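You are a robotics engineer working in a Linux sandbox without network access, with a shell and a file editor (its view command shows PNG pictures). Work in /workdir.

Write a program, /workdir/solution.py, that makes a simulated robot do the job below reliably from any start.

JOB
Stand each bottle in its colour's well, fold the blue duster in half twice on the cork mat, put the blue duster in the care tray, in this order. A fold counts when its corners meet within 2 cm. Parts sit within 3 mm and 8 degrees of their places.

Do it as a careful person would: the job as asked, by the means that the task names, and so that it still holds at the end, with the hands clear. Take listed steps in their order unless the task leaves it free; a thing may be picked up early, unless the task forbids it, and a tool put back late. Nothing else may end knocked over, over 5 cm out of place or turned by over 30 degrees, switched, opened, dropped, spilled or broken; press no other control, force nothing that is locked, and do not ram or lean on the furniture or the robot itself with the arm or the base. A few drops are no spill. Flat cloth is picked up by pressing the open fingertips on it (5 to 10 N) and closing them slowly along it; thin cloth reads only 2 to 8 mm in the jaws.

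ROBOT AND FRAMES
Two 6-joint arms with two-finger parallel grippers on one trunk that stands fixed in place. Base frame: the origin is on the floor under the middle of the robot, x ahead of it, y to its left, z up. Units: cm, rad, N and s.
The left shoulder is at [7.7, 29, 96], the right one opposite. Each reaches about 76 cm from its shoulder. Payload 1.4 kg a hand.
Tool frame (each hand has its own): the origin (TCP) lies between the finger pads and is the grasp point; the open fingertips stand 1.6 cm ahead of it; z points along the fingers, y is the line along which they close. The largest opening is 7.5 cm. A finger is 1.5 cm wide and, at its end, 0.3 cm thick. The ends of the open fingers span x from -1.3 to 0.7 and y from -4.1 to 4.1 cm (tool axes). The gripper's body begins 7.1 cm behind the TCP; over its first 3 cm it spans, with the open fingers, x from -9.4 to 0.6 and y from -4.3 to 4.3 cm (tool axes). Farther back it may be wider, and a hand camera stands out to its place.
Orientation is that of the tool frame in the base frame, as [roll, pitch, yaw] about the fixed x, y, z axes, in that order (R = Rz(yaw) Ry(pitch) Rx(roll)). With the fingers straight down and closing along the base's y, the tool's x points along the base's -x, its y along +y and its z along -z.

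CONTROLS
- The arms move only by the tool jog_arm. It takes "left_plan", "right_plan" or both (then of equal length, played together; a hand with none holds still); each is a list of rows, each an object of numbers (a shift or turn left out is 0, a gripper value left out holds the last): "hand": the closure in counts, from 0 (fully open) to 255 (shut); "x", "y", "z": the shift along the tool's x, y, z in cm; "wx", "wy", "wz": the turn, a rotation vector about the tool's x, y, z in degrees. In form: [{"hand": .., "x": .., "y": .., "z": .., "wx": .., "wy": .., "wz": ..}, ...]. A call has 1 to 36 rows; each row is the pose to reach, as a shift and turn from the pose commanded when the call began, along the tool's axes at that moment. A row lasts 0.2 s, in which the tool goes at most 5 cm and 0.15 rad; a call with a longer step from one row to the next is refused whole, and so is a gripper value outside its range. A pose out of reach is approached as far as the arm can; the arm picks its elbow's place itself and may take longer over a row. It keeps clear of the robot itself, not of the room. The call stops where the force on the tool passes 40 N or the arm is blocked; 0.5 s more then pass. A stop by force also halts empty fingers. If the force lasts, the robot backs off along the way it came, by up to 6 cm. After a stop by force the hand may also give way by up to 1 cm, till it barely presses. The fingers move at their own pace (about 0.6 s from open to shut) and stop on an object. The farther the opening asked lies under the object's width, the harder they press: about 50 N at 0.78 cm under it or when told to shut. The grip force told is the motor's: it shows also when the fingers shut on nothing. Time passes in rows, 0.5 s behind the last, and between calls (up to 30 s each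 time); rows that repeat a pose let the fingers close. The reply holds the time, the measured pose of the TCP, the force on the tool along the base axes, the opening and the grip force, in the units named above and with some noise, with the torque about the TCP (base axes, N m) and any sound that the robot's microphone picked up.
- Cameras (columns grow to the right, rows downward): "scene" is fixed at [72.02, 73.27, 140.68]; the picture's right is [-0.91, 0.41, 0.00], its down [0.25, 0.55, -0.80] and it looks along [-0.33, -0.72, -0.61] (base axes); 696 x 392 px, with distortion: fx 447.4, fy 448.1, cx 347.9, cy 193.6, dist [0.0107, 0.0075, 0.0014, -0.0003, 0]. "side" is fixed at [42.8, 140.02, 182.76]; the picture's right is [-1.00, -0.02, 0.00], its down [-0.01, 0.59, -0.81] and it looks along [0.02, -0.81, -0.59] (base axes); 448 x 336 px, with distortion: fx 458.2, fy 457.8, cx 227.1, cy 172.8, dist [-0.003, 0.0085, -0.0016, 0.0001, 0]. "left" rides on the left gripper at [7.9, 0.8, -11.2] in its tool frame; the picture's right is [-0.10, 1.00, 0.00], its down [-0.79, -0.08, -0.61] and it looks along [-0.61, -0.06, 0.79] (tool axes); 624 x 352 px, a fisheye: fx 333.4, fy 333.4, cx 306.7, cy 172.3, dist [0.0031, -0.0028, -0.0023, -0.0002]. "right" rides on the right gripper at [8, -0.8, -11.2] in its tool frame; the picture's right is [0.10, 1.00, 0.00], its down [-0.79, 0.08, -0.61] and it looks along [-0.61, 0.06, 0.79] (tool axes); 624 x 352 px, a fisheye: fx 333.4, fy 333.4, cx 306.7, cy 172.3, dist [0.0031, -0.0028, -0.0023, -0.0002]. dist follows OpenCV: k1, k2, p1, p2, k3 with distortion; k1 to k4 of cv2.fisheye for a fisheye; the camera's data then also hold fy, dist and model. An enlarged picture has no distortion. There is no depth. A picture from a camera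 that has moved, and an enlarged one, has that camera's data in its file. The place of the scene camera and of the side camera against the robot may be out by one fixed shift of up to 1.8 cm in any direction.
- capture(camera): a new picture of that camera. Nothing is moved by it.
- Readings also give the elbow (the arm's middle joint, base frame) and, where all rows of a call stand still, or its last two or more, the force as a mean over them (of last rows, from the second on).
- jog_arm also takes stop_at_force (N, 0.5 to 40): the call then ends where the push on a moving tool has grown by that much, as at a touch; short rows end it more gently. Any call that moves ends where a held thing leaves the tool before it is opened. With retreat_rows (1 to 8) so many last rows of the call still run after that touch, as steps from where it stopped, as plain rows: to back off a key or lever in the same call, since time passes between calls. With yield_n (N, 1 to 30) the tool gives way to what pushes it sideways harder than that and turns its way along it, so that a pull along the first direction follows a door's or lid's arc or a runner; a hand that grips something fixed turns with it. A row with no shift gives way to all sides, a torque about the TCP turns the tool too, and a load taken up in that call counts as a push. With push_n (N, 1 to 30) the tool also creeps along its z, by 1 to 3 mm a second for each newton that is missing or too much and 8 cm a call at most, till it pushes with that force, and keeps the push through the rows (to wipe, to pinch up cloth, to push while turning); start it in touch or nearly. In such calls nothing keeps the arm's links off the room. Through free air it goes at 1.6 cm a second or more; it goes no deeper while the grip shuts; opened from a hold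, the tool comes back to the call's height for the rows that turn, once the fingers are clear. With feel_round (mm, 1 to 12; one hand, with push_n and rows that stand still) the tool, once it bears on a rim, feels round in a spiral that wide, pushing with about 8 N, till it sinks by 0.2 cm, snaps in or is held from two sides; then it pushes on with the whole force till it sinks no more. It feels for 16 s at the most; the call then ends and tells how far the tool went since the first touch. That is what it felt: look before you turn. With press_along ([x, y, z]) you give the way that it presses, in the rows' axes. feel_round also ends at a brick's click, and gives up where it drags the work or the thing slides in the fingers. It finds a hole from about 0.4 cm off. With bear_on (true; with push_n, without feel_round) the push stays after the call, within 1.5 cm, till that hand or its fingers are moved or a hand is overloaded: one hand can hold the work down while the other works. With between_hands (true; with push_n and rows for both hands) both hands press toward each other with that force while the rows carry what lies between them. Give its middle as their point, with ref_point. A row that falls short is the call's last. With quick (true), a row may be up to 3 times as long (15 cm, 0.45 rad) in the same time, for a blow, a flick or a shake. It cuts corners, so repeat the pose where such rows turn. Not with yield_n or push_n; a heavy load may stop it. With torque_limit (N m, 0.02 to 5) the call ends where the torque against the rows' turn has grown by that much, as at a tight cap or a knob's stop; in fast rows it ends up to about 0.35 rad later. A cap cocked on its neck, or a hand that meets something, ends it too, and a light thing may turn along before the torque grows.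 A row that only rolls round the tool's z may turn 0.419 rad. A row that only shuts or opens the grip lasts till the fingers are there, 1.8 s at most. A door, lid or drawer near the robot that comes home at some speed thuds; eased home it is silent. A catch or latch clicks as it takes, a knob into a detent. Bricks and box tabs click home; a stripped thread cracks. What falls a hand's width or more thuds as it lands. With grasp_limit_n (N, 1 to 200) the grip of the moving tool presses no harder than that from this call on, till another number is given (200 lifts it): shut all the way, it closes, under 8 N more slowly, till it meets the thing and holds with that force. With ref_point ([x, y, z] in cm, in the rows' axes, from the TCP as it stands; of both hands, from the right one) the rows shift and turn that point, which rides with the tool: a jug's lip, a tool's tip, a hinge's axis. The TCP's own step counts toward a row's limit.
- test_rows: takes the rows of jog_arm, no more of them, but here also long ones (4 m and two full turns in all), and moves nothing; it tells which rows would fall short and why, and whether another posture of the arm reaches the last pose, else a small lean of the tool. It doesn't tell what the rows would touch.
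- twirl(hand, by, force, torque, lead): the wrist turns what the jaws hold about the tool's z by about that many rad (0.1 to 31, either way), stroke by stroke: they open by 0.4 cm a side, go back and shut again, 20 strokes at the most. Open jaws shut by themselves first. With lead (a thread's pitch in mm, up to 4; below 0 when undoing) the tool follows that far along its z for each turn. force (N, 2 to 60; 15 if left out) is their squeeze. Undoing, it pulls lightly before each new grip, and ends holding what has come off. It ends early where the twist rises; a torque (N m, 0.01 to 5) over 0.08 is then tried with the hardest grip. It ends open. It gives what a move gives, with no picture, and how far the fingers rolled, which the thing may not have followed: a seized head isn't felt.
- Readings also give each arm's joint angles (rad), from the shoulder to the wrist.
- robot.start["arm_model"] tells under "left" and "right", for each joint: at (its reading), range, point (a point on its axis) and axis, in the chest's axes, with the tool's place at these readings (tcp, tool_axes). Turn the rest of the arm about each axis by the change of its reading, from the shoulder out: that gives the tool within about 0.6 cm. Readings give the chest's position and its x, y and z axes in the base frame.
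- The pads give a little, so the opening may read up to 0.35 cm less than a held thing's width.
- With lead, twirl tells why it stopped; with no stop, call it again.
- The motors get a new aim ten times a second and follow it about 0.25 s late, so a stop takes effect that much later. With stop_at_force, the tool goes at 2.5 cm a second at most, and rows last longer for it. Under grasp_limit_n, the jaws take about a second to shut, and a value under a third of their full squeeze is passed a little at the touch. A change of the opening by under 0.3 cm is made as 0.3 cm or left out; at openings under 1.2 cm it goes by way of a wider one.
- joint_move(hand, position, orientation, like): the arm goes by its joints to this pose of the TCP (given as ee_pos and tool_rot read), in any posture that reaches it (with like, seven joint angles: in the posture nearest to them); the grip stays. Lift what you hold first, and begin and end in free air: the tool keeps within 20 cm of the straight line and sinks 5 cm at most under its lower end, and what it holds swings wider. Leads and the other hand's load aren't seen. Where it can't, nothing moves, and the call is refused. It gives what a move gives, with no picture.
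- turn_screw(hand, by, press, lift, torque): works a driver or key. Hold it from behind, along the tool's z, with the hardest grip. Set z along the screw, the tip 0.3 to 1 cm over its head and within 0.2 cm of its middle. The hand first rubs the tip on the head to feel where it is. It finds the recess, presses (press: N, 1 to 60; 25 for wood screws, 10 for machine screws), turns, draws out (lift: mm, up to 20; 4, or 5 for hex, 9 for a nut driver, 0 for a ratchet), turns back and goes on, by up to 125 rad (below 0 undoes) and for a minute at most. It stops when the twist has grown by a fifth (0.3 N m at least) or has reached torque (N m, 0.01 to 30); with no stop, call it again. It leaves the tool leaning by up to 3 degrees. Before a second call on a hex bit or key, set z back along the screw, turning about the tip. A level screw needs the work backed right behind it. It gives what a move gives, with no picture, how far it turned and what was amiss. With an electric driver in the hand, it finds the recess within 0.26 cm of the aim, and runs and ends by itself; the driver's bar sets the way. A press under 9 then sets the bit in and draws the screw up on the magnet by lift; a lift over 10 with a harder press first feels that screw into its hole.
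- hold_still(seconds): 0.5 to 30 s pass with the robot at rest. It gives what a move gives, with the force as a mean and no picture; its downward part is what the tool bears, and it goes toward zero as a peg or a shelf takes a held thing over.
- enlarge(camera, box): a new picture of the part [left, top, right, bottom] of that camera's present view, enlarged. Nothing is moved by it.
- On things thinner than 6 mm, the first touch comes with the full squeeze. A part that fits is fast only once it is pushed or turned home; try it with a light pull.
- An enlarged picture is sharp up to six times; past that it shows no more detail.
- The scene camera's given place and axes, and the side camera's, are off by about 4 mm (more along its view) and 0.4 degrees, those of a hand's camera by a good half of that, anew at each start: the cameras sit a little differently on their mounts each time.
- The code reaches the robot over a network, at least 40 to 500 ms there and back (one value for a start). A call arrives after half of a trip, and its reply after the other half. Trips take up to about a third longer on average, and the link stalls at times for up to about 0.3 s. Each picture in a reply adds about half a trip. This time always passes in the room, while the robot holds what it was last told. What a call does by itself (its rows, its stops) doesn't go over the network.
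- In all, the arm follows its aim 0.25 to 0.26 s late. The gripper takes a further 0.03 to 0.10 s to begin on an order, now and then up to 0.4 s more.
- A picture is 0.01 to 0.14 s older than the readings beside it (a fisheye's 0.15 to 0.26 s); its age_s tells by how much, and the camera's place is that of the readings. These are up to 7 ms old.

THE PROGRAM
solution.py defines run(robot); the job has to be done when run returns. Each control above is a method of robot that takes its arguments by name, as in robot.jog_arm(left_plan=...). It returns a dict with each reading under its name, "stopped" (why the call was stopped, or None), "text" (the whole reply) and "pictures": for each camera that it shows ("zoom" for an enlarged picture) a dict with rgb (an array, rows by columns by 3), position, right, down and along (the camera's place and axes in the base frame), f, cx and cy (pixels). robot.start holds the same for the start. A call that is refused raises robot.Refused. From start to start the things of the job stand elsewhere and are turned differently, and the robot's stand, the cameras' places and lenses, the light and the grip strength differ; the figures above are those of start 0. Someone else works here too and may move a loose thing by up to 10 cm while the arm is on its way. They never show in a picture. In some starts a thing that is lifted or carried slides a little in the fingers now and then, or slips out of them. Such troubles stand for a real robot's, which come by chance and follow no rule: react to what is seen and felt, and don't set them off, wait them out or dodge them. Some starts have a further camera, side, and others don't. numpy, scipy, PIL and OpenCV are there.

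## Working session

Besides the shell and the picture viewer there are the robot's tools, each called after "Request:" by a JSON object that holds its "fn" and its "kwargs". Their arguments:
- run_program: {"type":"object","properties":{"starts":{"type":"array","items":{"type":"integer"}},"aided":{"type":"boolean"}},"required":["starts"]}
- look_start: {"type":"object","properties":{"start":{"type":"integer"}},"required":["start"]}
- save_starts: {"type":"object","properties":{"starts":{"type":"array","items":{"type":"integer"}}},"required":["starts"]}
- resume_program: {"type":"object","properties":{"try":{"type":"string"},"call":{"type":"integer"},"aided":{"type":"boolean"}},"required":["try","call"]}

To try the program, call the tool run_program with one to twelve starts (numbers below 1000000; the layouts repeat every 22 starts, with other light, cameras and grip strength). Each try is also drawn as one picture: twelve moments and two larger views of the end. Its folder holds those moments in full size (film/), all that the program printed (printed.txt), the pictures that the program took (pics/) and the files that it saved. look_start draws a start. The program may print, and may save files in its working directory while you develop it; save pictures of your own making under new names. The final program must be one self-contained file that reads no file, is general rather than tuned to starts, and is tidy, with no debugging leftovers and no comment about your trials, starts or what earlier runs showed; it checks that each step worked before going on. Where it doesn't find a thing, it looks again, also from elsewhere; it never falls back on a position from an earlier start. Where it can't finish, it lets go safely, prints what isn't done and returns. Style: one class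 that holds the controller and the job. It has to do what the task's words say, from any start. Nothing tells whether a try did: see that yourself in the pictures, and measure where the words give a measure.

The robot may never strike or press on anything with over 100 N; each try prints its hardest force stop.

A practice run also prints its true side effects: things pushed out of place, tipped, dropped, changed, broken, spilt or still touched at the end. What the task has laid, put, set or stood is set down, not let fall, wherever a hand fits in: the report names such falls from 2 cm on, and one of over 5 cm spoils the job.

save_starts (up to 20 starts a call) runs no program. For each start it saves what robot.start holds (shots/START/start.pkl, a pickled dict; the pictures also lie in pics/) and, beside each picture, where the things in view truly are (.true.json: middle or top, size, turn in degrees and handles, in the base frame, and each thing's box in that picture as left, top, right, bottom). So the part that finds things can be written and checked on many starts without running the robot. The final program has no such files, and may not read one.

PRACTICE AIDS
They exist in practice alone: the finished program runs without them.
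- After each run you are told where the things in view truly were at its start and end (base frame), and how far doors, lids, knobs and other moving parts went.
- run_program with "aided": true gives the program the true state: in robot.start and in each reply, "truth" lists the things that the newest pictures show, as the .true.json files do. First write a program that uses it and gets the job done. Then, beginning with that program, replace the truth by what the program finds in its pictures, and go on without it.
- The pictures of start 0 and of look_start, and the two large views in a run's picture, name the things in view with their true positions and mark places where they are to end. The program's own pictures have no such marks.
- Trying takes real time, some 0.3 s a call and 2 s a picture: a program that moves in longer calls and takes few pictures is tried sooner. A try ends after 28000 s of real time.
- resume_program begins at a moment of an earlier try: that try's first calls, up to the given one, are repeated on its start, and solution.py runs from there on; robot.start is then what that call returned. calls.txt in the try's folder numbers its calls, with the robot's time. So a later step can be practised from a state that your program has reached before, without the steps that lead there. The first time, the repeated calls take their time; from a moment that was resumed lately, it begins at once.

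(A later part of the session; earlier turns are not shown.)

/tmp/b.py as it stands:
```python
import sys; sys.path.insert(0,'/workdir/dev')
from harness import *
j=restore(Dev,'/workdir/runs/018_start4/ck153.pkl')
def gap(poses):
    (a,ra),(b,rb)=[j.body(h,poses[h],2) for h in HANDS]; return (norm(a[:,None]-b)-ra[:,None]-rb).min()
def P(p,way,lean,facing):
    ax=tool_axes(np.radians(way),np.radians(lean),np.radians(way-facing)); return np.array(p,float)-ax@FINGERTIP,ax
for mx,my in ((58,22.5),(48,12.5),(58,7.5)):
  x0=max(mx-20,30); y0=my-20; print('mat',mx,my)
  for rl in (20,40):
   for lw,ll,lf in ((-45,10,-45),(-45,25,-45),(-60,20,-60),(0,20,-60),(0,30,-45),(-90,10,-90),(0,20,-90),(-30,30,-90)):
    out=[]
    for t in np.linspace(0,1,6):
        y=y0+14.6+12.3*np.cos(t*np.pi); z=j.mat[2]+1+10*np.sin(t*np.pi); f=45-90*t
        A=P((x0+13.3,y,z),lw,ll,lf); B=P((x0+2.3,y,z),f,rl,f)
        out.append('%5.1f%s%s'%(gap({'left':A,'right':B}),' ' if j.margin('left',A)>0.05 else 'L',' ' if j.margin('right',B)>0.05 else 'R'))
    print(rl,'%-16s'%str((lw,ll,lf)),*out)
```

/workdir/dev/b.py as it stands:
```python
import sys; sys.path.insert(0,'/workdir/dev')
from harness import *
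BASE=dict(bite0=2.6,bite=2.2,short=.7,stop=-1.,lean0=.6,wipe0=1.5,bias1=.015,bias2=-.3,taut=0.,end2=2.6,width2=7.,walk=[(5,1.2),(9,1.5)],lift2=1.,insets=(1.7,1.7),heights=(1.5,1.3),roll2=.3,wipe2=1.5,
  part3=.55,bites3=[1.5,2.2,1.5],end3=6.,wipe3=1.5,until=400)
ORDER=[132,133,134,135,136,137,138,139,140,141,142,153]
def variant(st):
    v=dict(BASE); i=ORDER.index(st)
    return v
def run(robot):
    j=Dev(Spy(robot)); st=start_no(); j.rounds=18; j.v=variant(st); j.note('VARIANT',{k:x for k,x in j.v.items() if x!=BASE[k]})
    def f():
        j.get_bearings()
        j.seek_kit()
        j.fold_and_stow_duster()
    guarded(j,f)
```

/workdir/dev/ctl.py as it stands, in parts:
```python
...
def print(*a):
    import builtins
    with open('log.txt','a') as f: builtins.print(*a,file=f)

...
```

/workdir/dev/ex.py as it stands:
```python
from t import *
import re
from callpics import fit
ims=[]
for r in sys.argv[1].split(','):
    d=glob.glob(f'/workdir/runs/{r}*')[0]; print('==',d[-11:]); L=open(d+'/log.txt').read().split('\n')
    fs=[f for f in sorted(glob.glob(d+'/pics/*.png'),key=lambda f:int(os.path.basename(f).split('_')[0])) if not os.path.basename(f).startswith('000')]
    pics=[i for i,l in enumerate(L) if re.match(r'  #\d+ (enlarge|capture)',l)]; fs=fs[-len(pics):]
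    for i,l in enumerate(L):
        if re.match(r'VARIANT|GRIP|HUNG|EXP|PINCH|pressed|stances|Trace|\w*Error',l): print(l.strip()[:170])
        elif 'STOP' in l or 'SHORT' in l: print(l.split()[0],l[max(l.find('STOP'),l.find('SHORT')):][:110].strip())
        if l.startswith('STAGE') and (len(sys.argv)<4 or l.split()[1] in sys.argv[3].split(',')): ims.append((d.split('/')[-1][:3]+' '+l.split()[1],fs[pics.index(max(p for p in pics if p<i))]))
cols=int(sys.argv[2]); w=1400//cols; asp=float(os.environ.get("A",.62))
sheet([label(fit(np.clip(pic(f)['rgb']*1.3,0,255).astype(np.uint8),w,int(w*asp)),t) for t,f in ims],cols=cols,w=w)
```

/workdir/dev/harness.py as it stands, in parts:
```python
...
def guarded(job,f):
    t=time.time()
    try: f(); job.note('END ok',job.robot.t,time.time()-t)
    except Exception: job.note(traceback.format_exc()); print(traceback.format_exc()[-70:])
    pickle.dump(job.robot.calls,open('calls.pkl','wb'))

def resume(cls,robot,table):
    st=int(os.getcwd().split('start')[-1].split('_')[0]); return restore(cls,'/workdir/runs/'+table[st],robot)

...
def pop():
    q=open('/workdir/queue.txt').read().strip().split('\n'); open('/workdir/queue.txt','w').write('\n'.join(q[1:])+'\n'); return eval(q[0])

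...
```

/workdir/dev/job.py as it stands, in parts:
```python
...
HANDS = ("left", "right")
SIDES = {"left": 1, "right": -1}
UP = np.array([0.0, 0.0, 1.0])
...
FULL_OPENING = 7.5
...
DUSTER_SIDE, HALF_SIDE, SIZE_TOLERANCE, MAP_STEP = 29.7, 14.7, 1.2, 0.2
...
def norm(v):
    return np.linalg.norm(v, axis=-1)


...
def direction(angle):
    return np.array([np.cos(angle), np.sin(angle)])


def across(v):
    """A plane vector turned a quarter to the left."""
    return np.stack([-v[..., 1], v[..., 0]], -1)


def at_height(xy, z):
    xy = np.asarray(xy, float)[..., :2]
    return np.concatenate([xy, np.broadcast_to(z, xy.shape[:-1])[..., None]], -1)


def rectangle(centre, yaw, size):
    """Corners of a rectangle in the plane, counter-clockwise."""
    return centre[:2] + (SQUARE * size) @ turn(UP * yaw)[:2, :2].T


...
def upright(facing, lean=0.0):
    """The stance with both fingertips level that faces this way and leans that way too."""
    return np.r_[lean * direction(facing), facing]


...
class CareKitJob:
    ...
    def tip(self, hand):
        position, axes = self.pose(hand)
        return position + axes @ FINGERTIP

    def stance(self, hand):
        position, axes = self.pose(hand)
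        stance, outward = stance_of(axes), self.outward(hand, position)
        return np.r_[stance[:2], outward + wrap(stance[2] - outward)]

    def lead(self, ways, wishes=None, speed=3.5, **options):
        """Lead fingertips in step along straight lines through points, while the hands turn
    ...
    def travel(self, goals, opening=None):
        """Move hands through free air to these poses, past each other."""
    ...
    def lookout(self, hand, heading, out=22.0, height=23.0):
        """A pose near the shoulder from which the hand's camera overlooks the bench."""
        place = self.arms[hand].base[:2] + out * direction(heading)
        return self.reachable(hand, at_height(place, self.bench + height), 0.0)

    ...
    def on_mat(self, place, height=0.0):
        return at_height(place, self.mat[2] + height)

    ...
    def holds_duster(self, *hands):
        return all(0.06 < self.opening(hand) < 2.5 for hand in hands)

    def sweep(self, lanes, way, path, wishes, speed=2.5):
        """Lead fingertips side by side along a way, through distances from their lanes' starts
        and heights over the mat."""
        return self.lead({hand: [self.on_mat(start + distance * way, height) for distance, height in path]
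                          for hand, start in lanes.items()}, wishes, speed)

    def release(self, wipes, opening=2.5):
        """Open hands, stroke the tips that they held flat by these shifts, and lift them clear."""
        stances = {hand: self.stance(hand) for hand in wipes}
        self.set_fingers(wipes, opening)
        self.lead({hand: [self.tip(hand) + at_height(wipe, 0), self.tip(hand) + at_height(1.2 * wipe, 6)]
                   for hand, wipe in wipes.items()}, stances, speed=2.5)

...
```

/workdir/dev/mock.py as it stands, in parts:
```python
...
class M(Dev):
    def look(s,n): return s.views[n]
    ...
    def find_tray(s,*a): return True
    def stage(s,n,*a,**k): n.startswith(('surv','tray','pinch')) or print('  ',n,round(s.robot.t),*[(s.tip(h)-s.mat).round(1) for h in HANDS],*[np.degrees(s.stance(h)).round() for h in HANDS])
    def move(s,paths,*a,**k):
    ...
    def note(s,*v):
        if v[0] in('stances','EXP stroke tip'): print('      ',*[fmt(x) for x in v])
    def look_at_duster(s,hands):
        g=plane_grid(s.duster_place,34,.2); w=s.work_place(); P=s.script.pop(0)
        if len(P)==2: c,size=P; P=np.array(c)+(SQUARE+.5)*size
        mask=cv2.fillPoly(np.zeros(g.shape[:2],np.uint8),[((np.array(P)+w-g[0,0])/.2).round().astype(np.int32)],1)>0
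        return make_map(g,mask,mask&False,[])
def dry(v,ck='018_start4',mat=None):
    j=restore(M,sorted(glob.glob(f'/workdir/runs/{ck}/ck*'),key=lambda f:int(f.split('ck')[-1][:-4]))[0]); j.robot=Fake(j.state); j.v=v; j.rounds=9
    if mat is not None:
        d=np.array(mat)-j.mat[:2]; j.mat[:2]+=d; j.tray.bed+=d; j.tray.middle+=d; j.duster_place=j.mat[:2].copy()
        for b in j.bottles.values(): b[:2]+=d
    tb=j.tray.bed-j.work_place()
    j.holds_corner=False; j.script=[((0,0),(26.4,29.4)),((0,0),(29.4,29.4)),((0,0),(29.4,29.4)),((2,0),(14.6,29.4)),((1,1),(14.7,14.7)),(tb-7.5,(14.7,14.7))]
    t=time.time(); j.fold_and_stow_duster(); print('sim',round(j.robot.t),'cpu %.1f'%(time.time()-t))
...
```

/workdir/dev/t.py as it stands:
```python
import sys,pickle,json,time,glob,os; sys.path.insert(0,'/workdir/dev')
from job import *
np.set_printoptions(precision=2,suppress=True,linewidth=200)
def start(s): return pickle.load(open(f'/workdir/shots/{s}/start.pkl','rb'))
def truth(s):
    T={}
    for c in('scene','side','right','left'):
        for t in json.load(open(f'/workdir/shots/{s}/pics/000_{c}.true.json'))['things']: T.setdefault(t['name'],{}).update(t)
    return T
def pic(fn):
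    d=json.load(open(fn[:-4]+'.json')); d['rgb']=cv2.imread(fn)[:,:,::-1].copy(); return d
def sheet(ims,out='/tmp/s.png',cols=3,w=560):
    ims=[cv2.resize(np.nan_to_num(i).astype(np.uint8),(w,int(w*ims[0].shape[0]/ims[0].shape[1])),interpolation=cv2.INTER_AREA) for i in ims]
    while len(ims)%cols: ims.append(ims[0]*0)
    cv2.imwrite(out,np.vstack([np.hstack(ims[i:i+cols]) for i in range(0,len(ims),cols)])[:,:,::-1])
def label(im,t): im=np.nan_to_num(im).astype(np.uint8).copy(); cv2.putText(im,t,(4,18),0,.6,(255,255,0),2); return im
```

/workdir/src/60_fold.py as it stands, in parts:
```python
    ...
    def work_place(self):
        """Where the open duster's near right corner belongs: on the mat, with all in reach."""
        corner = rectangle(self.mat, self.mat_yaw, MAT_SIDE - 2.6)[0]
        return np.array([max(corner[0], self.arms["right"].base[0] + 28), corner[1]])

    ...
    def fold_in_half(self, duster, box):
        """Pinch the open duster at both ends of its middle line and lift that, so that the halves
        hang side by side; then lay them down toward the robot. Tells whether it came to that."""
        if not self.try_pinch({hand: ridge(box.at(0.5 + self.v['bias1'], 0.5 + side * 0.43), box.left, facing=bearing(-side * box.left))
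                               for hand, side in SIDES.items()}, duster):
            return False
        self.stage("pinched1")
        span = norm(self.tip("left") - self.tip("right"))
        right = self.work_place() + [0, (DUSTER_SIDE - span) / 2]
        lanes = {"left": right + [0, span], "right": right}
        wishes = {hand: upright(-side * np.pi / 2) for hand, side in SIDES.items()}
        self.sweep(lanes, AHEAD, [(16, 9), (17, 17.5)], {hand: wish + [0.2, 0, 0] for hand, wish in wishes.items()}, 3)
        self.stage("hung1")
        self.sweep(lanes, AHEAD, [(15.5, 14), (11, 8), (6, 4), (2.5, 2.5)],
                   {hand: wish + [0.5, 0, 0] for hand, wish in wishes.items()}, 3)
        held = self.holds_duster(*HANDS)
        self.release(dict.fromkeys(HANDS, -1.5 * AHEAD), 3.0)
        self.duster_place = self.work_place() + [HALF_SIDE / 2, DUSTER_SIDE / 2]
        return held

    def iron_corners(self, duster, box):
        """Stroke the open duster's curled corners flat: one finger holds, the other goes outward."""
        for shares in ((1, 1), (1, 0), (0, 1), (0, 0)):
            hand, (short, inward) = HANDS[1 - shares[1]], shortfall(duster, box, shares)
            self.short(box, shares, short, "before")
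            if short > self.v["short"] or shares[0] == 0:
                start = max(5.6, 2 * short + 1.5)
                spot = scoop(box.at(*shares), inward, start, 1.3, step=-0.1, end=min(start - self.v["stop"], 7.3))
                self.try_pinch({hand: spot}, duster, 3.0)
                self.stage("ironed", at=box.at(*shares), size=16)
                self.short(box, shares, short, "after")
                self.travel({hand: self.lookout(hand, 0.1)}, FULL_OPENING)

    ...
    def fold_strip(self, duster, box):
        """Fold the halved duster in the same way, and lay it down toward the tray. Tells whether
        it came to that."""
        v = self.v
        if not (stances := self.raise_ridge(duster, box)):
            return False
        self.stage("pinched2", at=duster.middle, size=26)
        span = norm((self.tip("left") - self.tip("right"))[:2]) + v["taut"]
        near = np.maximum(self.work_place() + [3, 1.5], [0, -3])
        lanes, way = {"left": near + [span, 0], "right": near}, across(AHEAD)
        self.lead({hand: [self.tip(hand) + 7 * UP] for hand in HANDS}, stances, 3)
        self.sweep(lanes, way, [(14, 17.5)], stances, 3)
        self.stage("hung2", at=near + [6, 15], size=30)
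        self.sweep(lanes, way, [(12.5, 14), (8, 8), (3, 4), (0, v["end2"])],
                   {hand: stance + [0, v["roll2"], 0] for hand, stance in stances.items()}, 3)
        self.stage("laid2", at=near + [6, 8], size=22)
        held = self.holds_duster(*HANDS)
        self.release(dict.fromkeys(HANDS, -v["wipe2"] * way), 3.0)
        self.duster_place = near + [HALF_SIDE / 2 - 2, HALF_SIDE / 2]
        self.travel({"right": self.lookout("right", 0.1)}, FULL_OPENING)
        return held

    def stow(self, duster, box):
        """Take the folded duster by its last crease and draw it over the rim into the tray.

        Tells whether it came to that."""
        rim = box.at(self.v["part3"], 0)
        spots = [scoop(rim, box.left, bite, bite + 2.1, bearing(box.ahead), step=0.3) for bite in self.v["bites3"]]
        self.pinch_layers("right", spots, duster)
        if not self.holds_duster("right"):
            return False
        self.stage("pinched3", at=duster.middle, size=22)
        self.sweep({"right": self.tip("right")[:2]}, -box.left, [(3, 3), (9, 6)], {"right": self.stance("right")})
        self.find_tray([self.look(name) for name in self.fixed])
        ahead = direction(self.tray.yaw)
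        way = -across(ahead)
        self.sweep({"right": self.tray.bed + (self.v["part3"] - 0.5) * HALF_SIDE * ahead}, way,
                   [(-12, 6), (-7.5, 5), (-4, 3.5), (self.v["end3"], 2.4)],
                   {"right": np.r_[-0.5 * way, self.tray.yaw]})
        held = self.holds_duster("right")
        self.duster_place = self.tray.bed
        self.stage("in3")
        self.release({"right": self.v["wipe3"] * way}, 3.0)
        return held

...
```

```bash
cd /workdir && python3 - <<'E'
p='src/60_fold.py'; s=open(p).read()
a=s.index('''        right = self.work_place() + [0, (DUSTER_SIDE - span) / 2]
        lanes = {"left": right + [0, span], "right": right}
        wishes = {hand: upright(-side'''); b=s.index("    def iron_corners")
s=s[:a]+'''        skew = self.v["skew"]
        way, crease = direction(skew), self.work_place() + [self.v["out1"], DUSTER_SIDE / 2 - 1]
        lanes = {hand: crease + side * span / 2 * across(way) for hand, side in SIDES.items()}

        def leaning(lean):
            return {hand: np.r_[lean * way, skew - side * np.pi / 2] for hand, side in SIDES.items()}

        self.lead({hand: [self.tip(hand) + 8 * UP, self.on_mat(lanes[hand] + 14 * way, 17.5)] for hand in HANDS}, leaning(0.2), 3)
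        self.stage("hung1")
        self.sweep(lanes, way, [(13, 14), (8.5, 8), (3.5, 4), (0, 2.5)], leaning(0.5), 3)
        held = self.holds_duster(*HANDS)
        self.release(dict.fromkeys(HANDS, -1.5 * way), 3.0)
        self.duster_place = crease + (HALF_SIDE / 2 - 2) * way
        return held

'''+s[b:]
a=s.index('''        near = np.maximum(self.work_place() + [3, 1.5]'''); b=s.index('''        self.stage("laid2"''')
s=s[:a]+'''        way, near = box.left, self.tip("right")[:2] - v["back2"] * box.left
        lanes = {"left": near + span * box.ahead, "right": near}
        self.sweep(lanes, way, [(v["back2"], 8), (14, 17.5)], stances, 3)
        self.stage("hung2", at=near + [6, 15], size=30)
        self.sweep(lanes, way, [(12.5, 14), (8, 8), (3, 4), (0, v["end2"])],
                   {hand: stance + np.r_[v["roll2"] * way, 0] for hand, stance in stances.items()}, 3)
'''+s[b:]
s=s.replace("self.duster_place = near + [HALF_SIDE / 2 - 2, HALF_SIDE / 2]","self.duster_place = near + span / 2 * box.ahead + (HALF_SIDE / 2 - 1) * way")
s=s.replace('''        self.travel({"right": self.lookout("right", 0.1)}, FULL_OPENING)
        return held

    def stow''','''        self.lead({"right": [self.tip("right") + at_height(-8 * box.ahead - 6 * way, 4)]}, {"right": self.stance("right")})
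        return held

    def stow''')
open(p,'w').write(s)
p='dev/mock.py'; s=open(p).read()
s=s.replace("((2,0),(14.6,29.4)),((1,1),(14.7,14.7))","(14.4,29.4,0),(14.7,14.7,0)")
s=s.replace("        if len(P)==2:","        if len(P)==3: P=rectangle(s.duster_place,s.v['skew'],np.array(P[:2]))-w\n        if len(P)==2:")
s=s.replace("n.startswith(('surv','tray','pinch'))","n.startswith(('surv','tray','pinch','iron','laid0'))")
s=s.replace("if v[0] in('stances','EXP stroke tip')","if v[0] in('stances','EXP stroke tip') and (len(v)==3 or v[2]>.3)")
open(p,'w').write(s)
E
sed -i 's/bias1=.015,/bias1=.015,skew=.45,out1=5.,back2=11.,/' dev/b.py; sh dev/build.sh; cd dev; python3 mock.py "[(58,22.5),(58,7.5),(43,12.5),(53,17.5),(48,7.5),(43,22.5)]" "dict()" | cut -c1-150
```

```text
MAT (58, 22.5)
   hung1 98 [-7.5 11.5 17.5] [  3.4 -11.2  17.5] [ 10.   5. -64.] [ 36.  28. 122.]
   ridge2 121 [-15.8  -6.8   2.7] [-30.3 -50.3  21.1] [ 0. -0. 26.] [0. 0. 6.]
   walked2 138 [-8.  -3.   2.5] [-30.3 -50.3  21.1] [-0. -0. 26.] [0. 0. 6.]
       stances {left: [-1. -1. 25.], right: [36. 20. 28.]} 0.05
   hung2 157 [-7.3  0.7 17.5] [-17.1  -4.1  17.5] [ 4. -4. 26.] [39. 24. 28.]
   laid2 160 [ -1.2 -12.    2.6] [-11.  -16.7   2.6] [16.  6. 30.] [30. 34. 30.]
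   in3 187 [-26.6  -2.   27.4] [ -7.7 -49.5   2.4] [ 10.  -4. -20.] [-1. 29.  2.]
sim 192 cpu 3.7
MAT (58, 7.5)
   hung1 97 [-7.5 11.5 17.5] [  3.4 -11.2  17.5] [ 10.   5. -64.] [ 25.  13. 119.]
   ridge2 120 [-15.8  -6.8   2.7] [-30.3 -35.3  21.1] [ 0. -0. 26.] [0. 0. 6.]
   walked2 137 [-8.  -3.   2.5] [-30.3 -35.3  21.1] [ 6.  3. 26.] [0. 0. 6.]
       stances {left: [11.  5. 26.], right: [38. 21. 29.]} 0.06
   hung2 155 [-7.3  0.7 17.5] [-17.1  -4.1  17.5] [14.  2. 27.] [39. 22. 29.]
   laid2 158 [ -1.2 -11.9   2.6] [-11.  -16.7   2.6] [32.  1. 33.] [32. 37. 30.]
   in3 184 [-24.2   4.5  27.4] [ -7.7 -49.5   2.4] [  9.  -6. -33.] [ 5. 26.  3.]
sim 189 cpu 4.0
MAT (43, 12.5)
   hung1 97 [ 3.1 11.5 17.5] [ 14.1 -11.2  17.5] [ 10.   5. -64.] [ 22.  13. 118.]
   ridge2 120 [-5.1 -6.8  2.7] [-15.3 -40.3  21.1] [ 0. -0. 26.] [0. 0. 6.]
   walked2 138 [ 2.6 -3.   2.5] [-15.3 -40.3  21.1] [-0. -0. 26.] [0. 0. 6.]
       stances {left: [-8. -4. 25.], right: [30. 16. 27.]} 0.04
   hung2 156 [ 3.4  0.7 17.5] [-6.5 -4.1 17.5] [-2. -9. 27.] [35. 16. 29.]
   laid2 160 [  9.5 -11.9   2.6] [ -0.4 -16.7   2.6] [14. -0. 30.] [27. 29. 34.]
   in3 186 [-13.9   2.   27.4] [ -7.7 -49.5   2.4] [  9.  -6. -34.] [-1. 29.  2.]
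sim 191 cpu 4.2
MAT (53, 17.5)
   hung1 96 [-6.9 11.5 17.5] [  4.1 -11.2  17.5] [ 10.   5. -64.] [ 26.  18. 119.]
   ridge2 119 [-15.1  -6.8   2.7] [-25.3 -45.3  21.1] [ 0. -0. 26.] [0. 0. 6.]
   walked2 137 [-7.4 -3.   2.5] [-25.3 -45.3  21.1] [-0. -0. 26.] [0. 0. 6.]
       stances {left: [-10.  -5.  25.], right: [28. 14. 27.]} 0.04
   hung2 155 [-6.6  0.7 17.5] [-16.5  -4.1  17.5] [ -3. -11.  25.] [33. 18. 28.]
   laid2 159 [ -0.5 -12.    2.6] [-10.4 -16.7   2.6] [ 5. -6. 34.] [33. 33. 34.]
   in3 185 [-24.8   0.4  27.4] [ -7.7 -49.5   2.4] [  9.  -5. -29.] [-1. 29.  2.]
sim 190 cpu 4.1
MAT (48, 7.5)
   hung1 97 [-1.9 11.5 17.5] [  9.1 -11.2  17.5] [ 10.   5. -64.] [ 18.   9. 117.]
   ridge2 120 [-10.1  -6.8   2.7] [-20.3 -35.3  21.1] [ 0. -0. 26.] [0. 0. 6.]
   walked2 138 [-2.4 -3.   2.5] [-20.3 -35.3  21.1] [-0. -0. 26.] [0. 0. 6.]
       stances {left: [-2. -1. 25.], right: [35. 19. 29.]} 0.06
   hung2 156 [-1.6  0.7 17.5] [-11.5  -4.1  17.5] [ 2. -6. 25.] [38. 21. 29.]
   laid2 159 [  4.5 -11.9   2.6] [ -5.4 -16.7   2.6] [18. -5. 34.] [33. 32. 35.]
   in3 185 [-18.    4.4  27.4] [ -7.7 -49.5   2.4] [  8.  -6. -37.] [-1. 29.  2.]
sim 191 cpu 3.7
MAT (43, 22.5)
   hung1 97 [ 3.1 11.5 17.5] [ 14.1 -11.2  17.5] [ 10.   5. -64.] [ 31.  24. 121.]
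   ridge2 120 [-5.1 -6.8  2.7] [-15.3 -50.3  21.1] [ 0. -0. 26.] [0. 0. 6.]
   walked2 138 [ 2.6 -3.   2.5] [-15.3 -50.3  21.1] [-0. -0. 26.] [0. 0. 6.]
       stances {left: [-8. -4. 26.], right: [31. 16. 26.]} 0.03
   hung2 156 [ 3.4  0.7 17.5] [-6.5 -4.1 17.5] [-3. -8. 31.] [31. 23. 30.]
     tight: margin 0.10 gap 1.7 ['fold_and_stow_duster', 'fold_strip', 'sweep', 'lead']
   laid2 160 [  9.5 -12.    2.6] [ -0.4 -16.7   2.6] [ 5.  2. 26.] [26. 32. 27.]
   in3 187 [-15.7  -1.4  27.4] [ -7.7 -49.5   2.4] [ 10.  -4. -23.] [-1. 29.  2.]
sim 192 cpu 4.2
```

```bash
cd /workdir && python3 - <<'E'
p='src/60_fold.py'; s=open(p).read()
a=s.index('''        self.sweep({"right": self.tip("right")[:2]}, -box.left, [(3, 3), (9, 6)]'''); b=s.index('''        held = self.holds_duster("right")
        self.duster_place = self.tray.bed''')
s=s[:a]+'''        self.sweep({"right": self.tip("right")[:2]}, -box.left, [(2, 3), (4, 6)], {"right": self.stance("right")})
        self.find_tray([self.look(name) for name in self.fixed])
        ahead = direction(self.tray.yaw)
        way, lane = -across(ahead), {"right": self.tray.bed + (self.v["part3"] - 0.5) * HALF_SIDE * ahead}
        self.sweep(lane, way, [(-15, self.v["high3"])], {"right": upright(self.tray.yaw)})
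        self.sweep(lane, way, [(-7.5, self.v["high3"] - 1), (-3, 4), (self.v["end3"], 2.4)], {"right": np.r_[-0.5 * way, self.tray.yaw]})
'''+s[b:]
open(p,'w').write(s)
E
sed -i 's/part3=.55,/part3=.55,high3=7.,/' dev/b.py; sh dev/build.sh
cat > dev/r.py <<'E'
import sys; sys.path.insert(0,'/workdir/dev')
from harness import *
from b import BASE
TABLE={133:'089_start133/ck77.pkl',137:'089_start137/ck128.pkl',138:'089_start138/ck89.pkl',142:'089_start142/ck87.pkl'}
def run(robot):
    j=resume(Dev,robot,TABLE); j.v=dict(BASE,**pop()); j.note('VARIANT',{k:x for k,x in j.v.items() if x!=BASE[k]},time.strftime('%T'))
    j.rounds=4
    guarded(j,j.fold_and_stow_duster)
E
printf 'dict()\ndict()\ndict()\n' > queue.txt; cp dev/r.py solution.py; (cd dev; python3 mock.py "[(58,22.5)]" "dict()" | tail -3)
```

```text
   laid2 160 [ -1.2 -12.    2.6] [-11.  -16.7   2.6] [16.  6. 30.] [30. 34. 30.]
   in3 188 [-26.6  -2.   27.4] [ -7.7 -49.5   2.4] [ 10.  -4. -20.] [-1. 29.  2.]
sim 192 cpu 4.0
```

Request:
{"fn": "resume_program", "kwargs": {"try": "089_start133", "call": 77, "aided": true}}

```text
start 133: the program ran to its end; ended at 381 s after 144 calls; force stops 0; side effects: none; picture: runs/090_start133/film.png
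truly, at the start (base frame, cm): polish bottle middle [36.6, -9.1, 79.4], turned -17.0 degrees; fret oil bottle middle [50.4, -6.0, 79.4], turned 73.0 degrees; cleaner bottle middle [56.0, -9.0, 79.4], turned -85.0 degrees; blue duster middle [54.5, 13.8, 76.4], its own corners [[59.6, 14.2, 74.4], [54.1, 20.9, 74.5], [54.9, 22.1, 79.4], [47.4, 2.8, 74.4]], 25% lying open; cork mat top [53.0, 17.5, 74.3], turned -90.0 degrees; care tray top [44.0, -25.0, 74.6], turned -90.0 degrees; care tray middle [47.0, -25.0, 75.5], turned -90.0 degrees
truly, at the end (base frame, cm): polish bottle middle [18.8, -9.4, 6.4], turned -112.0 degrees; fret oil bottle middle [57.4, -5.7, 75.8], turned 108.0 degrees; cleaner bottle middle [56.2, -9.9, 79.4], turned -86.0 degrees; blue duster middle [44.3, -22.8, 75.4], its own corners [[54.3, -16.7, 74.7], [50.7, -22.4, 74.7], [45.7, -14.0, 76.7], [47.4, -13.7, 78.2]], 32% lying open; cork mat top [53.0, 17.5, 74.3], turned -90.0 degrees; care tray top [44.0, -25.0, 74.6], turned -90.0 degrees; care tray middle [47.0, -25.0, 75.5], turned -90.0 degrees; red plug middle [42.0, 49.2, 74.6], turned 90.0 degrees
```

```bash
cd /workdir/dev; grep -E "CURL|RIMS|PINCH|BOX|seen" ../runs/090_start133/log.txt | cut -c1-150; A=.62 python3 ex.py 090 4 | grep -E "EXP|#" | cut -c1-150
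```

```text
BOX 0 None 0 [-19.8  -18.78] 1.10 [29.33 29.2 ] 1.00
CURL FL c0 before seen 0.64 true [0.2 0.3] z 0.10 diag 41.02
CURL FR c1 before seen 0.47 true [ 0.3 -0.2] z 0.10 diag 41.23
CURL NL c3 before seen 0.30 true [-0.2  0.3] z 0.20 diag 41.23
seen left [0. 0.] 0.09 0.09 0.00
PINCH False left w6.61
CURL NL c3 after seen 0.30 true [-0.2  0. ] z 0.20 diag 41.44
CURL NR c2 before seen 0.43 true [ 0.1 -0. ] z 0.80 diag 41.02
seen right [ 0.  -0.2] 0.10 0.13 0.00
PINCH False right w6.61
CURL NR c2 after seen 0.43 true [-0.3 -0.1] z 0.20 diag 41.37
BOX 0 None 0 [-19.8  -18.82] 0.90 [29.28 29.3 ] 1.00
seen left [0.2 0.2] 0.09 0.20 0.00
seen right [0.  0.2] 0.10 0.15 0.00
PINCH True left w0.21 right w0.21
BOX 1 None 1 [ -8.67 -20.43] 26.57 [13.95 30.23] 1.00
seen left [0. 0.] 0.26 0.26 0.00
PINCH True left w0.24
PINCH nip left 0.32 [-10.93  -4.74   1.1 ]
PINCH nip left 0.32 [-7.45 -2.92  1.22]
RIMS [12.6 13. ] 13.95 [8.9] [6.8]
PINCH nip left 0.38 [-5.5  -2.13  1.2 ]
PINCH nip right 0.35 [-14.73  -6.68   1.42]
BOX 2 None None [ -9.93 -21.17] 26.56 [15.03 16.82] 0.92
seen right [0.4 0.2] 0.00 0.07 0.00
PINCH True right w0.17
seen right [0.2 0.4] 0.14 0.35 0.01
PINCH True right w0.17
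seen right [0.2 0.8] 0.16 0.63 0.02
PINCH True right w0.17
BOX tray [0.78 1.8 ] 0.00 [18.43 21.2 ] 0.90
EXP survey0 ((8.80, 10.70, 0.10), (9.20, -18.40, 0.10), (-19.70, -18.80, 0.80), (-20.60, 10.10, 0.20)) d [28.9 28.9 29.1 29.4 41.  41.2] 3D [28.9 41.2
EXP ironed ((8.80, 10.70, 0.10), (9.20, -18.40, 0.10), (-19.70, -18.80, 0.80), (-20.60, 10.40, 0.20)) d [28.9 29.1 29.2 29.4 41.  41.4] 3D [29.1 41.4]
EXP ironed ((8.80, 10.70, 0.10), (9.20, -18.40, 0.20), (-20.10, -18.90, 0.20), (-20.60, 10.40, 0.20)) d [29.1 29.3 29.3 29.4 41.4 41.4] 3D [29.3 41.4]
EXP survey0 ((8.80, 10.70, 0.10), (9.20, -18.40, 0.20), (-20.10, -18.90, 0.20), (-20.60, 10.40, 0.20)) d [29.1 29.3 29.3 29.4 41.4 41.4] 3D [29.3 41.4
EXP pinched1 ((5.80, 11.50, 0.10), (7.80, -18.00, 0.20), (-18.00, -19.30, 0.30), (-19.30, 10.00, 0.20)) d [25.1 25.8 29.3 29.6 38.9 39. ] 3D [25.8 39.
EXP hung1 ((-7.40, 13.60, 6.40), (6.10, -12.00, 4.90), (4.20, -14.90, 4.50), (-8.00, 11.70, 2.50)) d [ 2.   3.5 27.6 28.9 29.3 30.8] 3D [ 4.4 30.8]
EXP survey1 ((-11.20, 12.50, 0.10), (2.90, -12.40, 0.60), (4.00, -14.30, 0.20), (-10.20, 11.50, 0.10)) d [ 1.4  2.2 27.3 28.6 29.4 30.8] 3D [ 2.2 30.8
EXP ridge2 ((-13.20, 11.00, 0.10), (-0.40, -13.80, 0.30), (-0.30, -16.00, 0.10), (-12.00, 10.00, 0.10)) d [ 1.6  2.2 26.5 27.9 28.5 29.9] 3D [ 2.2 29.
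EXP walked2 ((-11.90, 9.80, 0.50), (-0.50, -11.00, 0.20), (-0.40, -13.10, 0.10), (-11.70, 9.70, 0.10)) d [ 0.2  2.1 23.5 23.7 25.4 25.6] 3D [ 2.1 25.6
EXP pinched2 ((-11.10, 10.00, 0.40), (-1.50, -10.10, 0.30), (-2.10, -13.10, 0.20), (-11.70, 9.60, 0.10)) d [ 0.7  3.1 22.2 22.3 24.6 24.8] 3D [ 3.1 24
EXP hung2 ((-6.00, 2.60, 3.50), (-4.50, -0.10, 8.70), (-6.60, -0.90, 5.00), (-6.20, -0.20, 2.80)) d [0.8 1.7 2.2 2.8 3.1 3.6] 3D [2.9 6.1]
EXP laid2 ((-4.70, 0.70, 1.40), (-1.20, -6.10, 0.30), (-5.00, -2.90, 0.10), (-5.80, -0.30, 0.10)) d [1.5 2.7 3.6 5.  7.4 7.6] 3D [2.7 7.7]
EXP survey2 ((-4.70, 0.70, 1.40), (-1.20, -6.00, 0.20), (-5.00, -2.90, 0.10), (-5.80, -0.30, 0.10)) d [1.5 2.7 3.6 4.9 7.3 7.6] 3D [2.7 7.7]
EXP thin ((-4.30, 0.60, 1.50), (-1.40, -5.80, 0.20), (-5.20, -2.70, 0.10), (-5.60, -0.40, 0.10)) d [1.6 2.3 3.4 4.9 6.8 7. ] 3D [2.3 7.1]
EXP thin ((-4.40, 0.80, 1.40), (-1.50, -5.60, 0.20), (-5.30, -2.50, 0.10), (-5.70, -0.50, 0.10)) d [1.8 2.  3.4 4.9 6.6 7. ] 3D [2.3 7.1]
EXP thin ((-4.50, 0.90, 1.30), (-1.60, -5.50, 0.20), (-5.50, -2.50, 0.10), (-5.70, -0.60, 0.10)) d [1.9 1.9 3.5 4.9 6.4 7. ] 3D [2.3 7.1]
EXP pinched3 ((-4.50, 0.90, 1.30), (-1.60, -5.50, 0.20), (-5.50, -2.50, 0.10), (-5.70, -0.60, 0.10)) d [1.9 1.9 3.5 4.9 6.4 7. ] 3D [2.3 7.1]
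EXP in3 ((1.30, -34.20, 0.40), (-2.30, -39.90, 0.40), (-7.30, -31.50, 2.40), (-5.60, -31.20, 4.00)) d [1.7 6.7 7.5 9.  9.3 9.8] 3D [ 6.7 10. ]
EXP tray ((1.30, -34.20, 0.40), (-2.30, -39.90, 0.40), (-7.30, -31.50, 2.40), (-5.60, -31.20, 3.90)) d [1.7 6.7 7.5 9.  9.3 9.8] 3D [ 6.7 10. ]
```

View /tmp/s.png

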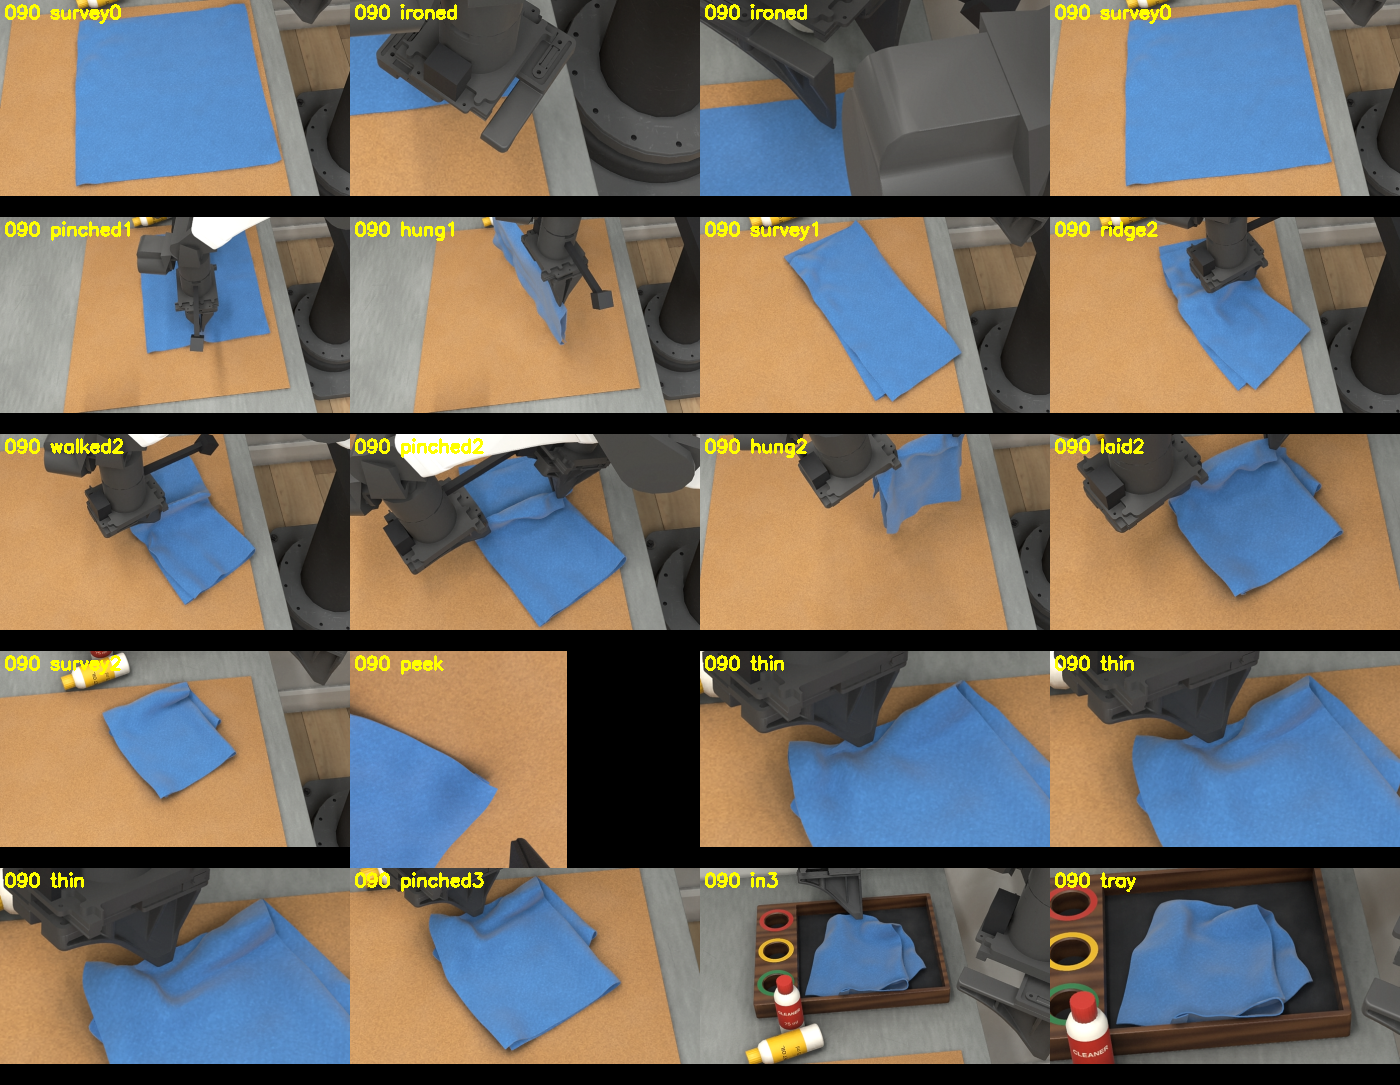

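```bash
cd /workdir/dev && cat > snap.py <<'E'
import glob,re,numpy as np,ast
np.set_printoptions(precision=1,suppress=True,linewidth=200)
for d in sorted(glob.glob('/workdir/runs/0[6-9]*')):
    try: L=open(d+'/log.txt').read().split('\n')
    except: continue
    prev=None; tips=None
    for i,l in enumerate(L):
        if l.startswith('EXP survey0') or l.startswith('EXP ironed'): k0=np.array(ast.literal_eval(l[l.index('(('):l.index(' d ')]))
        if l.startswith('STAGE pinched1'): tips=[np.array([float(x) for x in t.split()]) for t in re.findall(r'\[([^\]]*)\]',l)]
        if l.startswith('EXP pinched1'): k1=np.array(ast.literal_eval(l[l.index('(('):l.index(' d ')]))
        if l.startswith('EXP hung1') and tips is not None:
            k=np.array(ast.literal_eval(l[l.index('(('):l.index(' d ')]))
            o=np.argsort(k0[:,1]); R=sorted(o[:2],key=lambda j:k0[j,0]); Lf=sorted(o[2:],key=lambda j:k0[j,0])
            nx=[x for x in L[i:] if x.startswith('EXP survey1')]
            k2=np.array(ast.literal_eval(nx[0][nx[0].index('(('):nx[0].index(' d ')])) if nx else k*np.nan
            s=d[-12:]
            for P,t in((Lf,tips[0]),(R,tips[1])):
                n,f=P; s+=f" | side {np.linalg.norm(k0[f]-k0[n]):.1f} mv {k1[n,0]-k0[n,0]:.1f},{k1[f,0]-k0[f,0]:.1f} tip-mid {t[0]-(k1[n,0]+k1[f,0])/2:+.1f} dz {k[n,2]-k[f,2]:+.1f} fin {k2[f,0]-k2[n,0]:+.1f},{k2[f,1]-k2[n,1]:+.1f}"
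            print(s)
E
python3 snap.py; grep -E "tip off|pressed|lifted" ../runs/090_start133/log.txt | sed -n 7,14p
```

```text
tip off left [0.05 0.03 0.87] [ 0.   -0.   -1.55]
pressed left [ 0.75  0.37 -0.07]
tip off right [-0.04  0.04  0.85] [0.02 0.17 1.46]
pressed right [0.24 0.56 0.02]
lifted 0.21 0.21 [-0.08  0.32  2.29] [-0.14  0.08  1.44]
tip off left [ 0.05 -0.05  1.03] [0.   0.   0.46]
pressed left [ 0.56 -0.43 -0.12]
lifted 0.24 [-0.25  0.01  1.48]Traceback (most recent call last):
  File "/workdir/dev/snap.py", line 8, in <module>
    if l.startswith('EXP survey0') or l.startswith('EXP ironed'): k0=np.array(ast.literal_eval(l[l.index('(('):l.index(' d ')]))
                                                                              ~~~~~~~~~~~~~~~~^^^^^^^^^^^^^^^^^^^^^^^^^^^^^^^^^
    node_or_string = parse(node_or_string.lstrip(" \t"), mode='eval')
    return compile(source, filename, mode, flags,
                   _feature_version=feature_version, optimize=optimize)
  File "<unknown>", line 1
    ((2.80, 17.80, 0.20), (2.70, 17.60, 0.10), (2.80, 18.00, 2.00), (1.60, 18.80, 1.10)) pair
                                                                                         ^^^^
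SyntaxError: invalid syntax
```

```bash
cd /workdir/dev && sed -i "s/l\[l.index('(('):l.index(' d ')\]/l[l.index('(('):l.index('))')+2]/g; s/nx\[0\]\[nx\[0\].index('(('):nx\[0\].index(' d ')\]/nx[0][nx[0].index('(('):nx[0].index('))')+2]/; s/0\[6-9\]\*/0[89]*/" snap.py && python3 snap.py
```

```text
/082_start44 | side 22.7 mv 1.7,-2.0 tip-mid +3.0 dz -1.4 fin -1.1,-0.6 | side 29.3 mv 2.3,-1.2 tip-mid -0.2 dz -0.6 fin +0.9,-0.3
/082_start45 | side 27.6 mv 1.5,-2.6 tip-mid +0.2 dz -0.5 fin -0.7,-1.2 | side 29.2 mv 1.1,-2.3 tip-mid +0.3 dz +0.0 fin +0.0,-0.6
/082_start46 | side 28.0 mv 1.9,-1.1 tip-mid +0.2 dz -0.5 fin +0.3,-1.3 | side 27.8 mv 0.7,-1.6 tip-mid -0.5 dz -0.1 fin +1.3,-1.7
/082_start47 | side 28.2 mv 1.8,-2.3 tip-mid +0.7 dz -1.3 fin -1.1,-1.5 | side 26.0 mv 0.0,-1.7 tip-mid -0.8 dz +0.6 fin +1.8,-1.1
/082_start50 | side 28.0 mv 2.1,-2.1 tip-mid +0.4 dz -1.4 fin -1.2,-2.6 | side 28.6 mv 2.7,-1.7 tip-mid -0.9 dz +0.7 fin +2.0,+2.1
/082_start51 | side 27.0 mv 1.7,-1.1 tip-mid +0.5 dz -0.7 fin +0.4,-1.4 | side 28.6 mv 1.8,-1.7 tip-mid -0.2 dz +0.2 fin +1.2,-1.6
/082_start52 | side 28.2 mv 2.7,-2.6 tip-mid +0.3 dz -1.3 fin -0.4,-1.6 | side 28.1 mv 2.7,-2.6 tip-mid -0.7 dz +0.6 fin +1.6,-0.1
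/082_start54 | side 27.5 mv 1.8,-2.2 tip-mid +0.5 dz -1.4 fin -1.1,-1.9 | side 28.7 mv 1.5,-2.0 tip-mid -0.1 dz +0.1 fin +1.4,+0.1
/082_start59 | side 28.3 mv 1.2,-2.4 tip-mid +0.9 dz -1.7 fin -0.9,-1.2 | side 29.3 mv 2.3,-2.0 tip-mid -0.7 dz -0.1 fin +0.7,-0.2
/082_start65 | side 27.6 mv 1.4,-1.5 tip-mid +0.3 dz -0.9 fin -0.3,-0.5 | side 27.8 mv 3.6,-1.6 tip-mid -1.5 dz +1.9 fin +4.4,-1.5
/086_start66 | side 27.9 mv 1.7,-3.0 tip-mid +0.5 dz -1.2 fin -0.2,-1.7 | side 28.9 mv 1.6,-2.3 tip-mid -0.4 dz -0.3 fin +0.4,-0.8
/086_start69 | side 28.3 mv 1.8,-2.2 tip-mid -0.3 dz +0.1 fin +2.3,+1.8 | side 28.3 mv 2.0,-1.6 tip-mid +0.6 dz -1.4 fin -0.9,+1.3
/086_start72 | side 23.3 mv 1.6,-1.5 tip-mid +2.0 dz +0.0 fin +1.2,+1.6 | side 24.8 mv 1.7,-1.9 tip-mid +1.9 dz -1.1 fin +0.0,+2.3
/086_start76 | side 27.2 mv 1.3,-2.4 tip-mid +0.9 dz -2.3 fin -0.9,-2.6 | side 28.3 mv 1.7,-1.6 tip-mid -0.4 dz -0.2 fin +0.8,+0.3
/086_start81 | side 20.6 mv 1.7,-3.0 tip-mid +2.9 dz +2.9 fin +5.8,-1.5 | side 28.4 mv 2.3,-1.3 tip-mid -0.2 dz +0.1 fin +0.4,-3.4
/087_start89 | side 28.9 mv 1.2,-2.5 tip-mid +0.0 dz -0.4 fin +0.7,-0.7 | side 29.0 mv 1.7,-2.4 tip-mid +0.0 dz -0.4 fin +0.2,-1.3
/087_start91 | side 28.0 mv 1.3,-2.1 tip-mid -0.2 dz -0.4 fin +0.4,+0.6 | side 28.8 mv 1.5,-1.9 tip-mid -0.1 dz -0.4 fin +0.6,+0.5
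/087_start92 | side 22.6 mv 1.4,-1.7 tip-mid +1.9 dz -0.5 fin +0.4,+1.2 | side 25.6 mv 2.4,-0.5 tip-mid +0.9 dz +2.9 fin +4.0,+2.0
/087_start93 | side 29.6 mv 1.7,-1.8 tip-mid -0.3 dz -0.4 fin +1.1,-0.3 | side 28.9 mv 1.6,-2.1 tip-mid +0.3 dz -0.6 fin +0.4,-0.3
/087_start94 | side 28.2 mv 2.4,-2.8 tip-mid +0.5 dz -1.5 fin -0.9,-1.4 | side 27.6 mv 2.2,-2.3 tip-mid +0.3 dz -0.1 fin +0.1,+0.6
/087_start95 | side 24.4 mv 1.9,-1.1 tip-mid +1.8 dz -0.1 fin +0.9,-3.3 | side 24.4 mv 1.5,-2.6 tip-mid +2.6 dz -0.2 fin +0.6,-1.5
/087_start96 | side 29.0 mv 1.9,-2.7 tip-mid +0.4 dz -0.3 fin +0.2,-0.6 | side 29.2 mv 2.1,-2.3 tip-mid -0.2 dz -0.9 fin +0.0,-0.2
/087_start97 | side 28.3 mv 1.3,-1.5 tip-mid +0.3 dz -0.9 fin -0.3,-0.8 | side 28.8 mv 1.6,-2.1 tip-mid -0.3 dz -0.1 fin +1.2,-0.4
/087_start98 | side 28.1 mv 1.5,-2.1 tip-mid +0.6 dz -1.3 fin -0.7,-1.3 | side 28.9 mv 2.1,-1.9 tip-mid -0.5 dz +0.2 fin +0.2,-0.1
/087_start99 | side 26.8 mv 3.5,-1.6 tip-mid -0.9 dz -0.4 fin +0.2,-2.1 | side 28.7 mv 1.0,-2.4 tip-mid +1.6 dz -3.3 fin +0.6,-3.2
088_start110 | side 28.6 mv 1.5,-2.5 tip-mid +0.1 dz -0.7 fin +0.1,-1.1 | side 29.3 mv 1.7,-2.1 tip-mid +0.2 dz -0.7 fin +0.0,+0.1
088_start112 | side 28.8 mv 2.5,-1.1 tip-mid -1.2 dz +2.6 fin +5.0,-2.3 | side 29.4 mv 1.9,-2.0 tip-mid +0.2 dz -0.6 fin +1.0,-1.9
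088_start113 | side 28.5 mv 1.4,-1.8 tip-mid +0.2 dz -0.1 fin +1.3,-0.1 | side 28.6 mv 1.4,-2.1 tip-mid -0.1 dz -0.6 fin +0.2,+0.7
088_start116 | side 28.6 mv 1.7,-2.0 tip-mid -0.1 dz -0.6 fin +0.0,-0.9 | side 28.8 mv 1.9,-2.2 tip-mid -0.1 dz +0.1 fin -0.3,-0.2
088_start118 | side 28.8 mv 2.7,-0.7 tip-mid -1.0 dz +2.2 fin +2.2,-2.2 | side 28.9 mv 1.7,-2.0 tip-mid -0.2 dz -0.4 fin +0.6,-1.5
088_start119 | side 29.6 mv 1.6,-2.2 tip-mid -0.2 dz -0.1 fin +1.0,+1.1 | side 29.0 mv 2.0,-2.9 tip-mid -0.6 dz +0.5 fin +1.8,-0.6
088_start131 | side 29.6 mv 2.2,-3.1 tip-mid +0.3 dz -0.3 fin +0.5,-0.4 | side 28.9 mv 2.2,-2.7 tip-mid -0.1 dz +0.2 fin +0.5,-0.1
089_start133 | side 29.4 mv 1.8,-2.4 tip-mid +0.2 dz -0.5 fin +0.4,+0.4 | side 28.9 mv 1.3,-1.8 tip-mid +0.1 dz -0.2 fin +0.5,+0.3
089_start135 | side 28.9 mv 1.9,-1.9 tip-mid -0.0 dz +0.4 fin +2.5,-0.9 | side 29.1 mv 3.3,-2.0 tip-mid -0.8 dz -0.5 fin -0.1,-0.8
089_start136 | side 26.6 mv -0.3,-2.5 tip-mid +0.8 dz -3.3 fin -1.9,+0.7 | side 28.4 mv 1.7,-1.4 tip-mid -0.2 dz -0.3 fin +1.2,+0.0
089_start137 | side 29.4 mv 1.9,-1.9 tip-mid -0.2 dz +0.2 fin +0.7,+0.2 | side 28.8 mv 2.3,-1.9 tip-mid -0.1 dz -0.7 fin +0.3,+0.2
089_start138 | side 29.5 mv 1.6,-2.4 tip-mid -0.1 dz +0.1 fin +0.7,+0.4 | side 29.3 mv 1.9,-1.6 tip-mid +0.1 dz -0.6 fin +0.4,+0.2
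089_start139 | side 28.9 mv 1.7,-2.1 tip-mid +1.2 dz -0.5 fin +0.8,+0.2 | side 28.6 mv 2.1,-1.9 tip-mid +1.1 dz +0.0 fin +1.4,+0.8
089_start140 | side 29.3 mv 2.0,-2.0 tip-mid +0.1 dz -0.2 fin +0.5,+0.5 | side 28.9 mv 1.8,-1.8 tip-mid +0.0 dz +0.1 fin +1.5,+0.1
089_start141 | side 28.6 mv 1.2,-1.9 tip-mid +0.1 dz +0.4 fin +0.9,+0.1 | side 28.7 mv 1.7,-2.0 tip-mid +0.6 dz -0.2 fin +1.4,-2.1
089_start142 | side 29.2 mv 2.2,-2.0 tip-mid -0.0 dz -0.2 fin +1.0,+1.3 | side 29.1 mv 1.7,-1.9 tip-mid -0.5 dz +0.0 fin +1.2,+0.6
089_start153 | side 29.0 mv 1.8,-1.5 tip-mid -0.1 dz +0.2 fin +1.6,+1.3 | side 29.2 mv 1.7,-2.2 tip-mid -0.2 dz -0.3 fin +0.8,-0.2
090_start133 | side 29.4 mv 1.3,-3.0 tip-mid +1.5 dz -3.9 fin -1.0,+1.0 | side 29.3 mv 2.1,-1.4 tip-mid +0.2 dz -0.4 fin -1.1,+1.9
```

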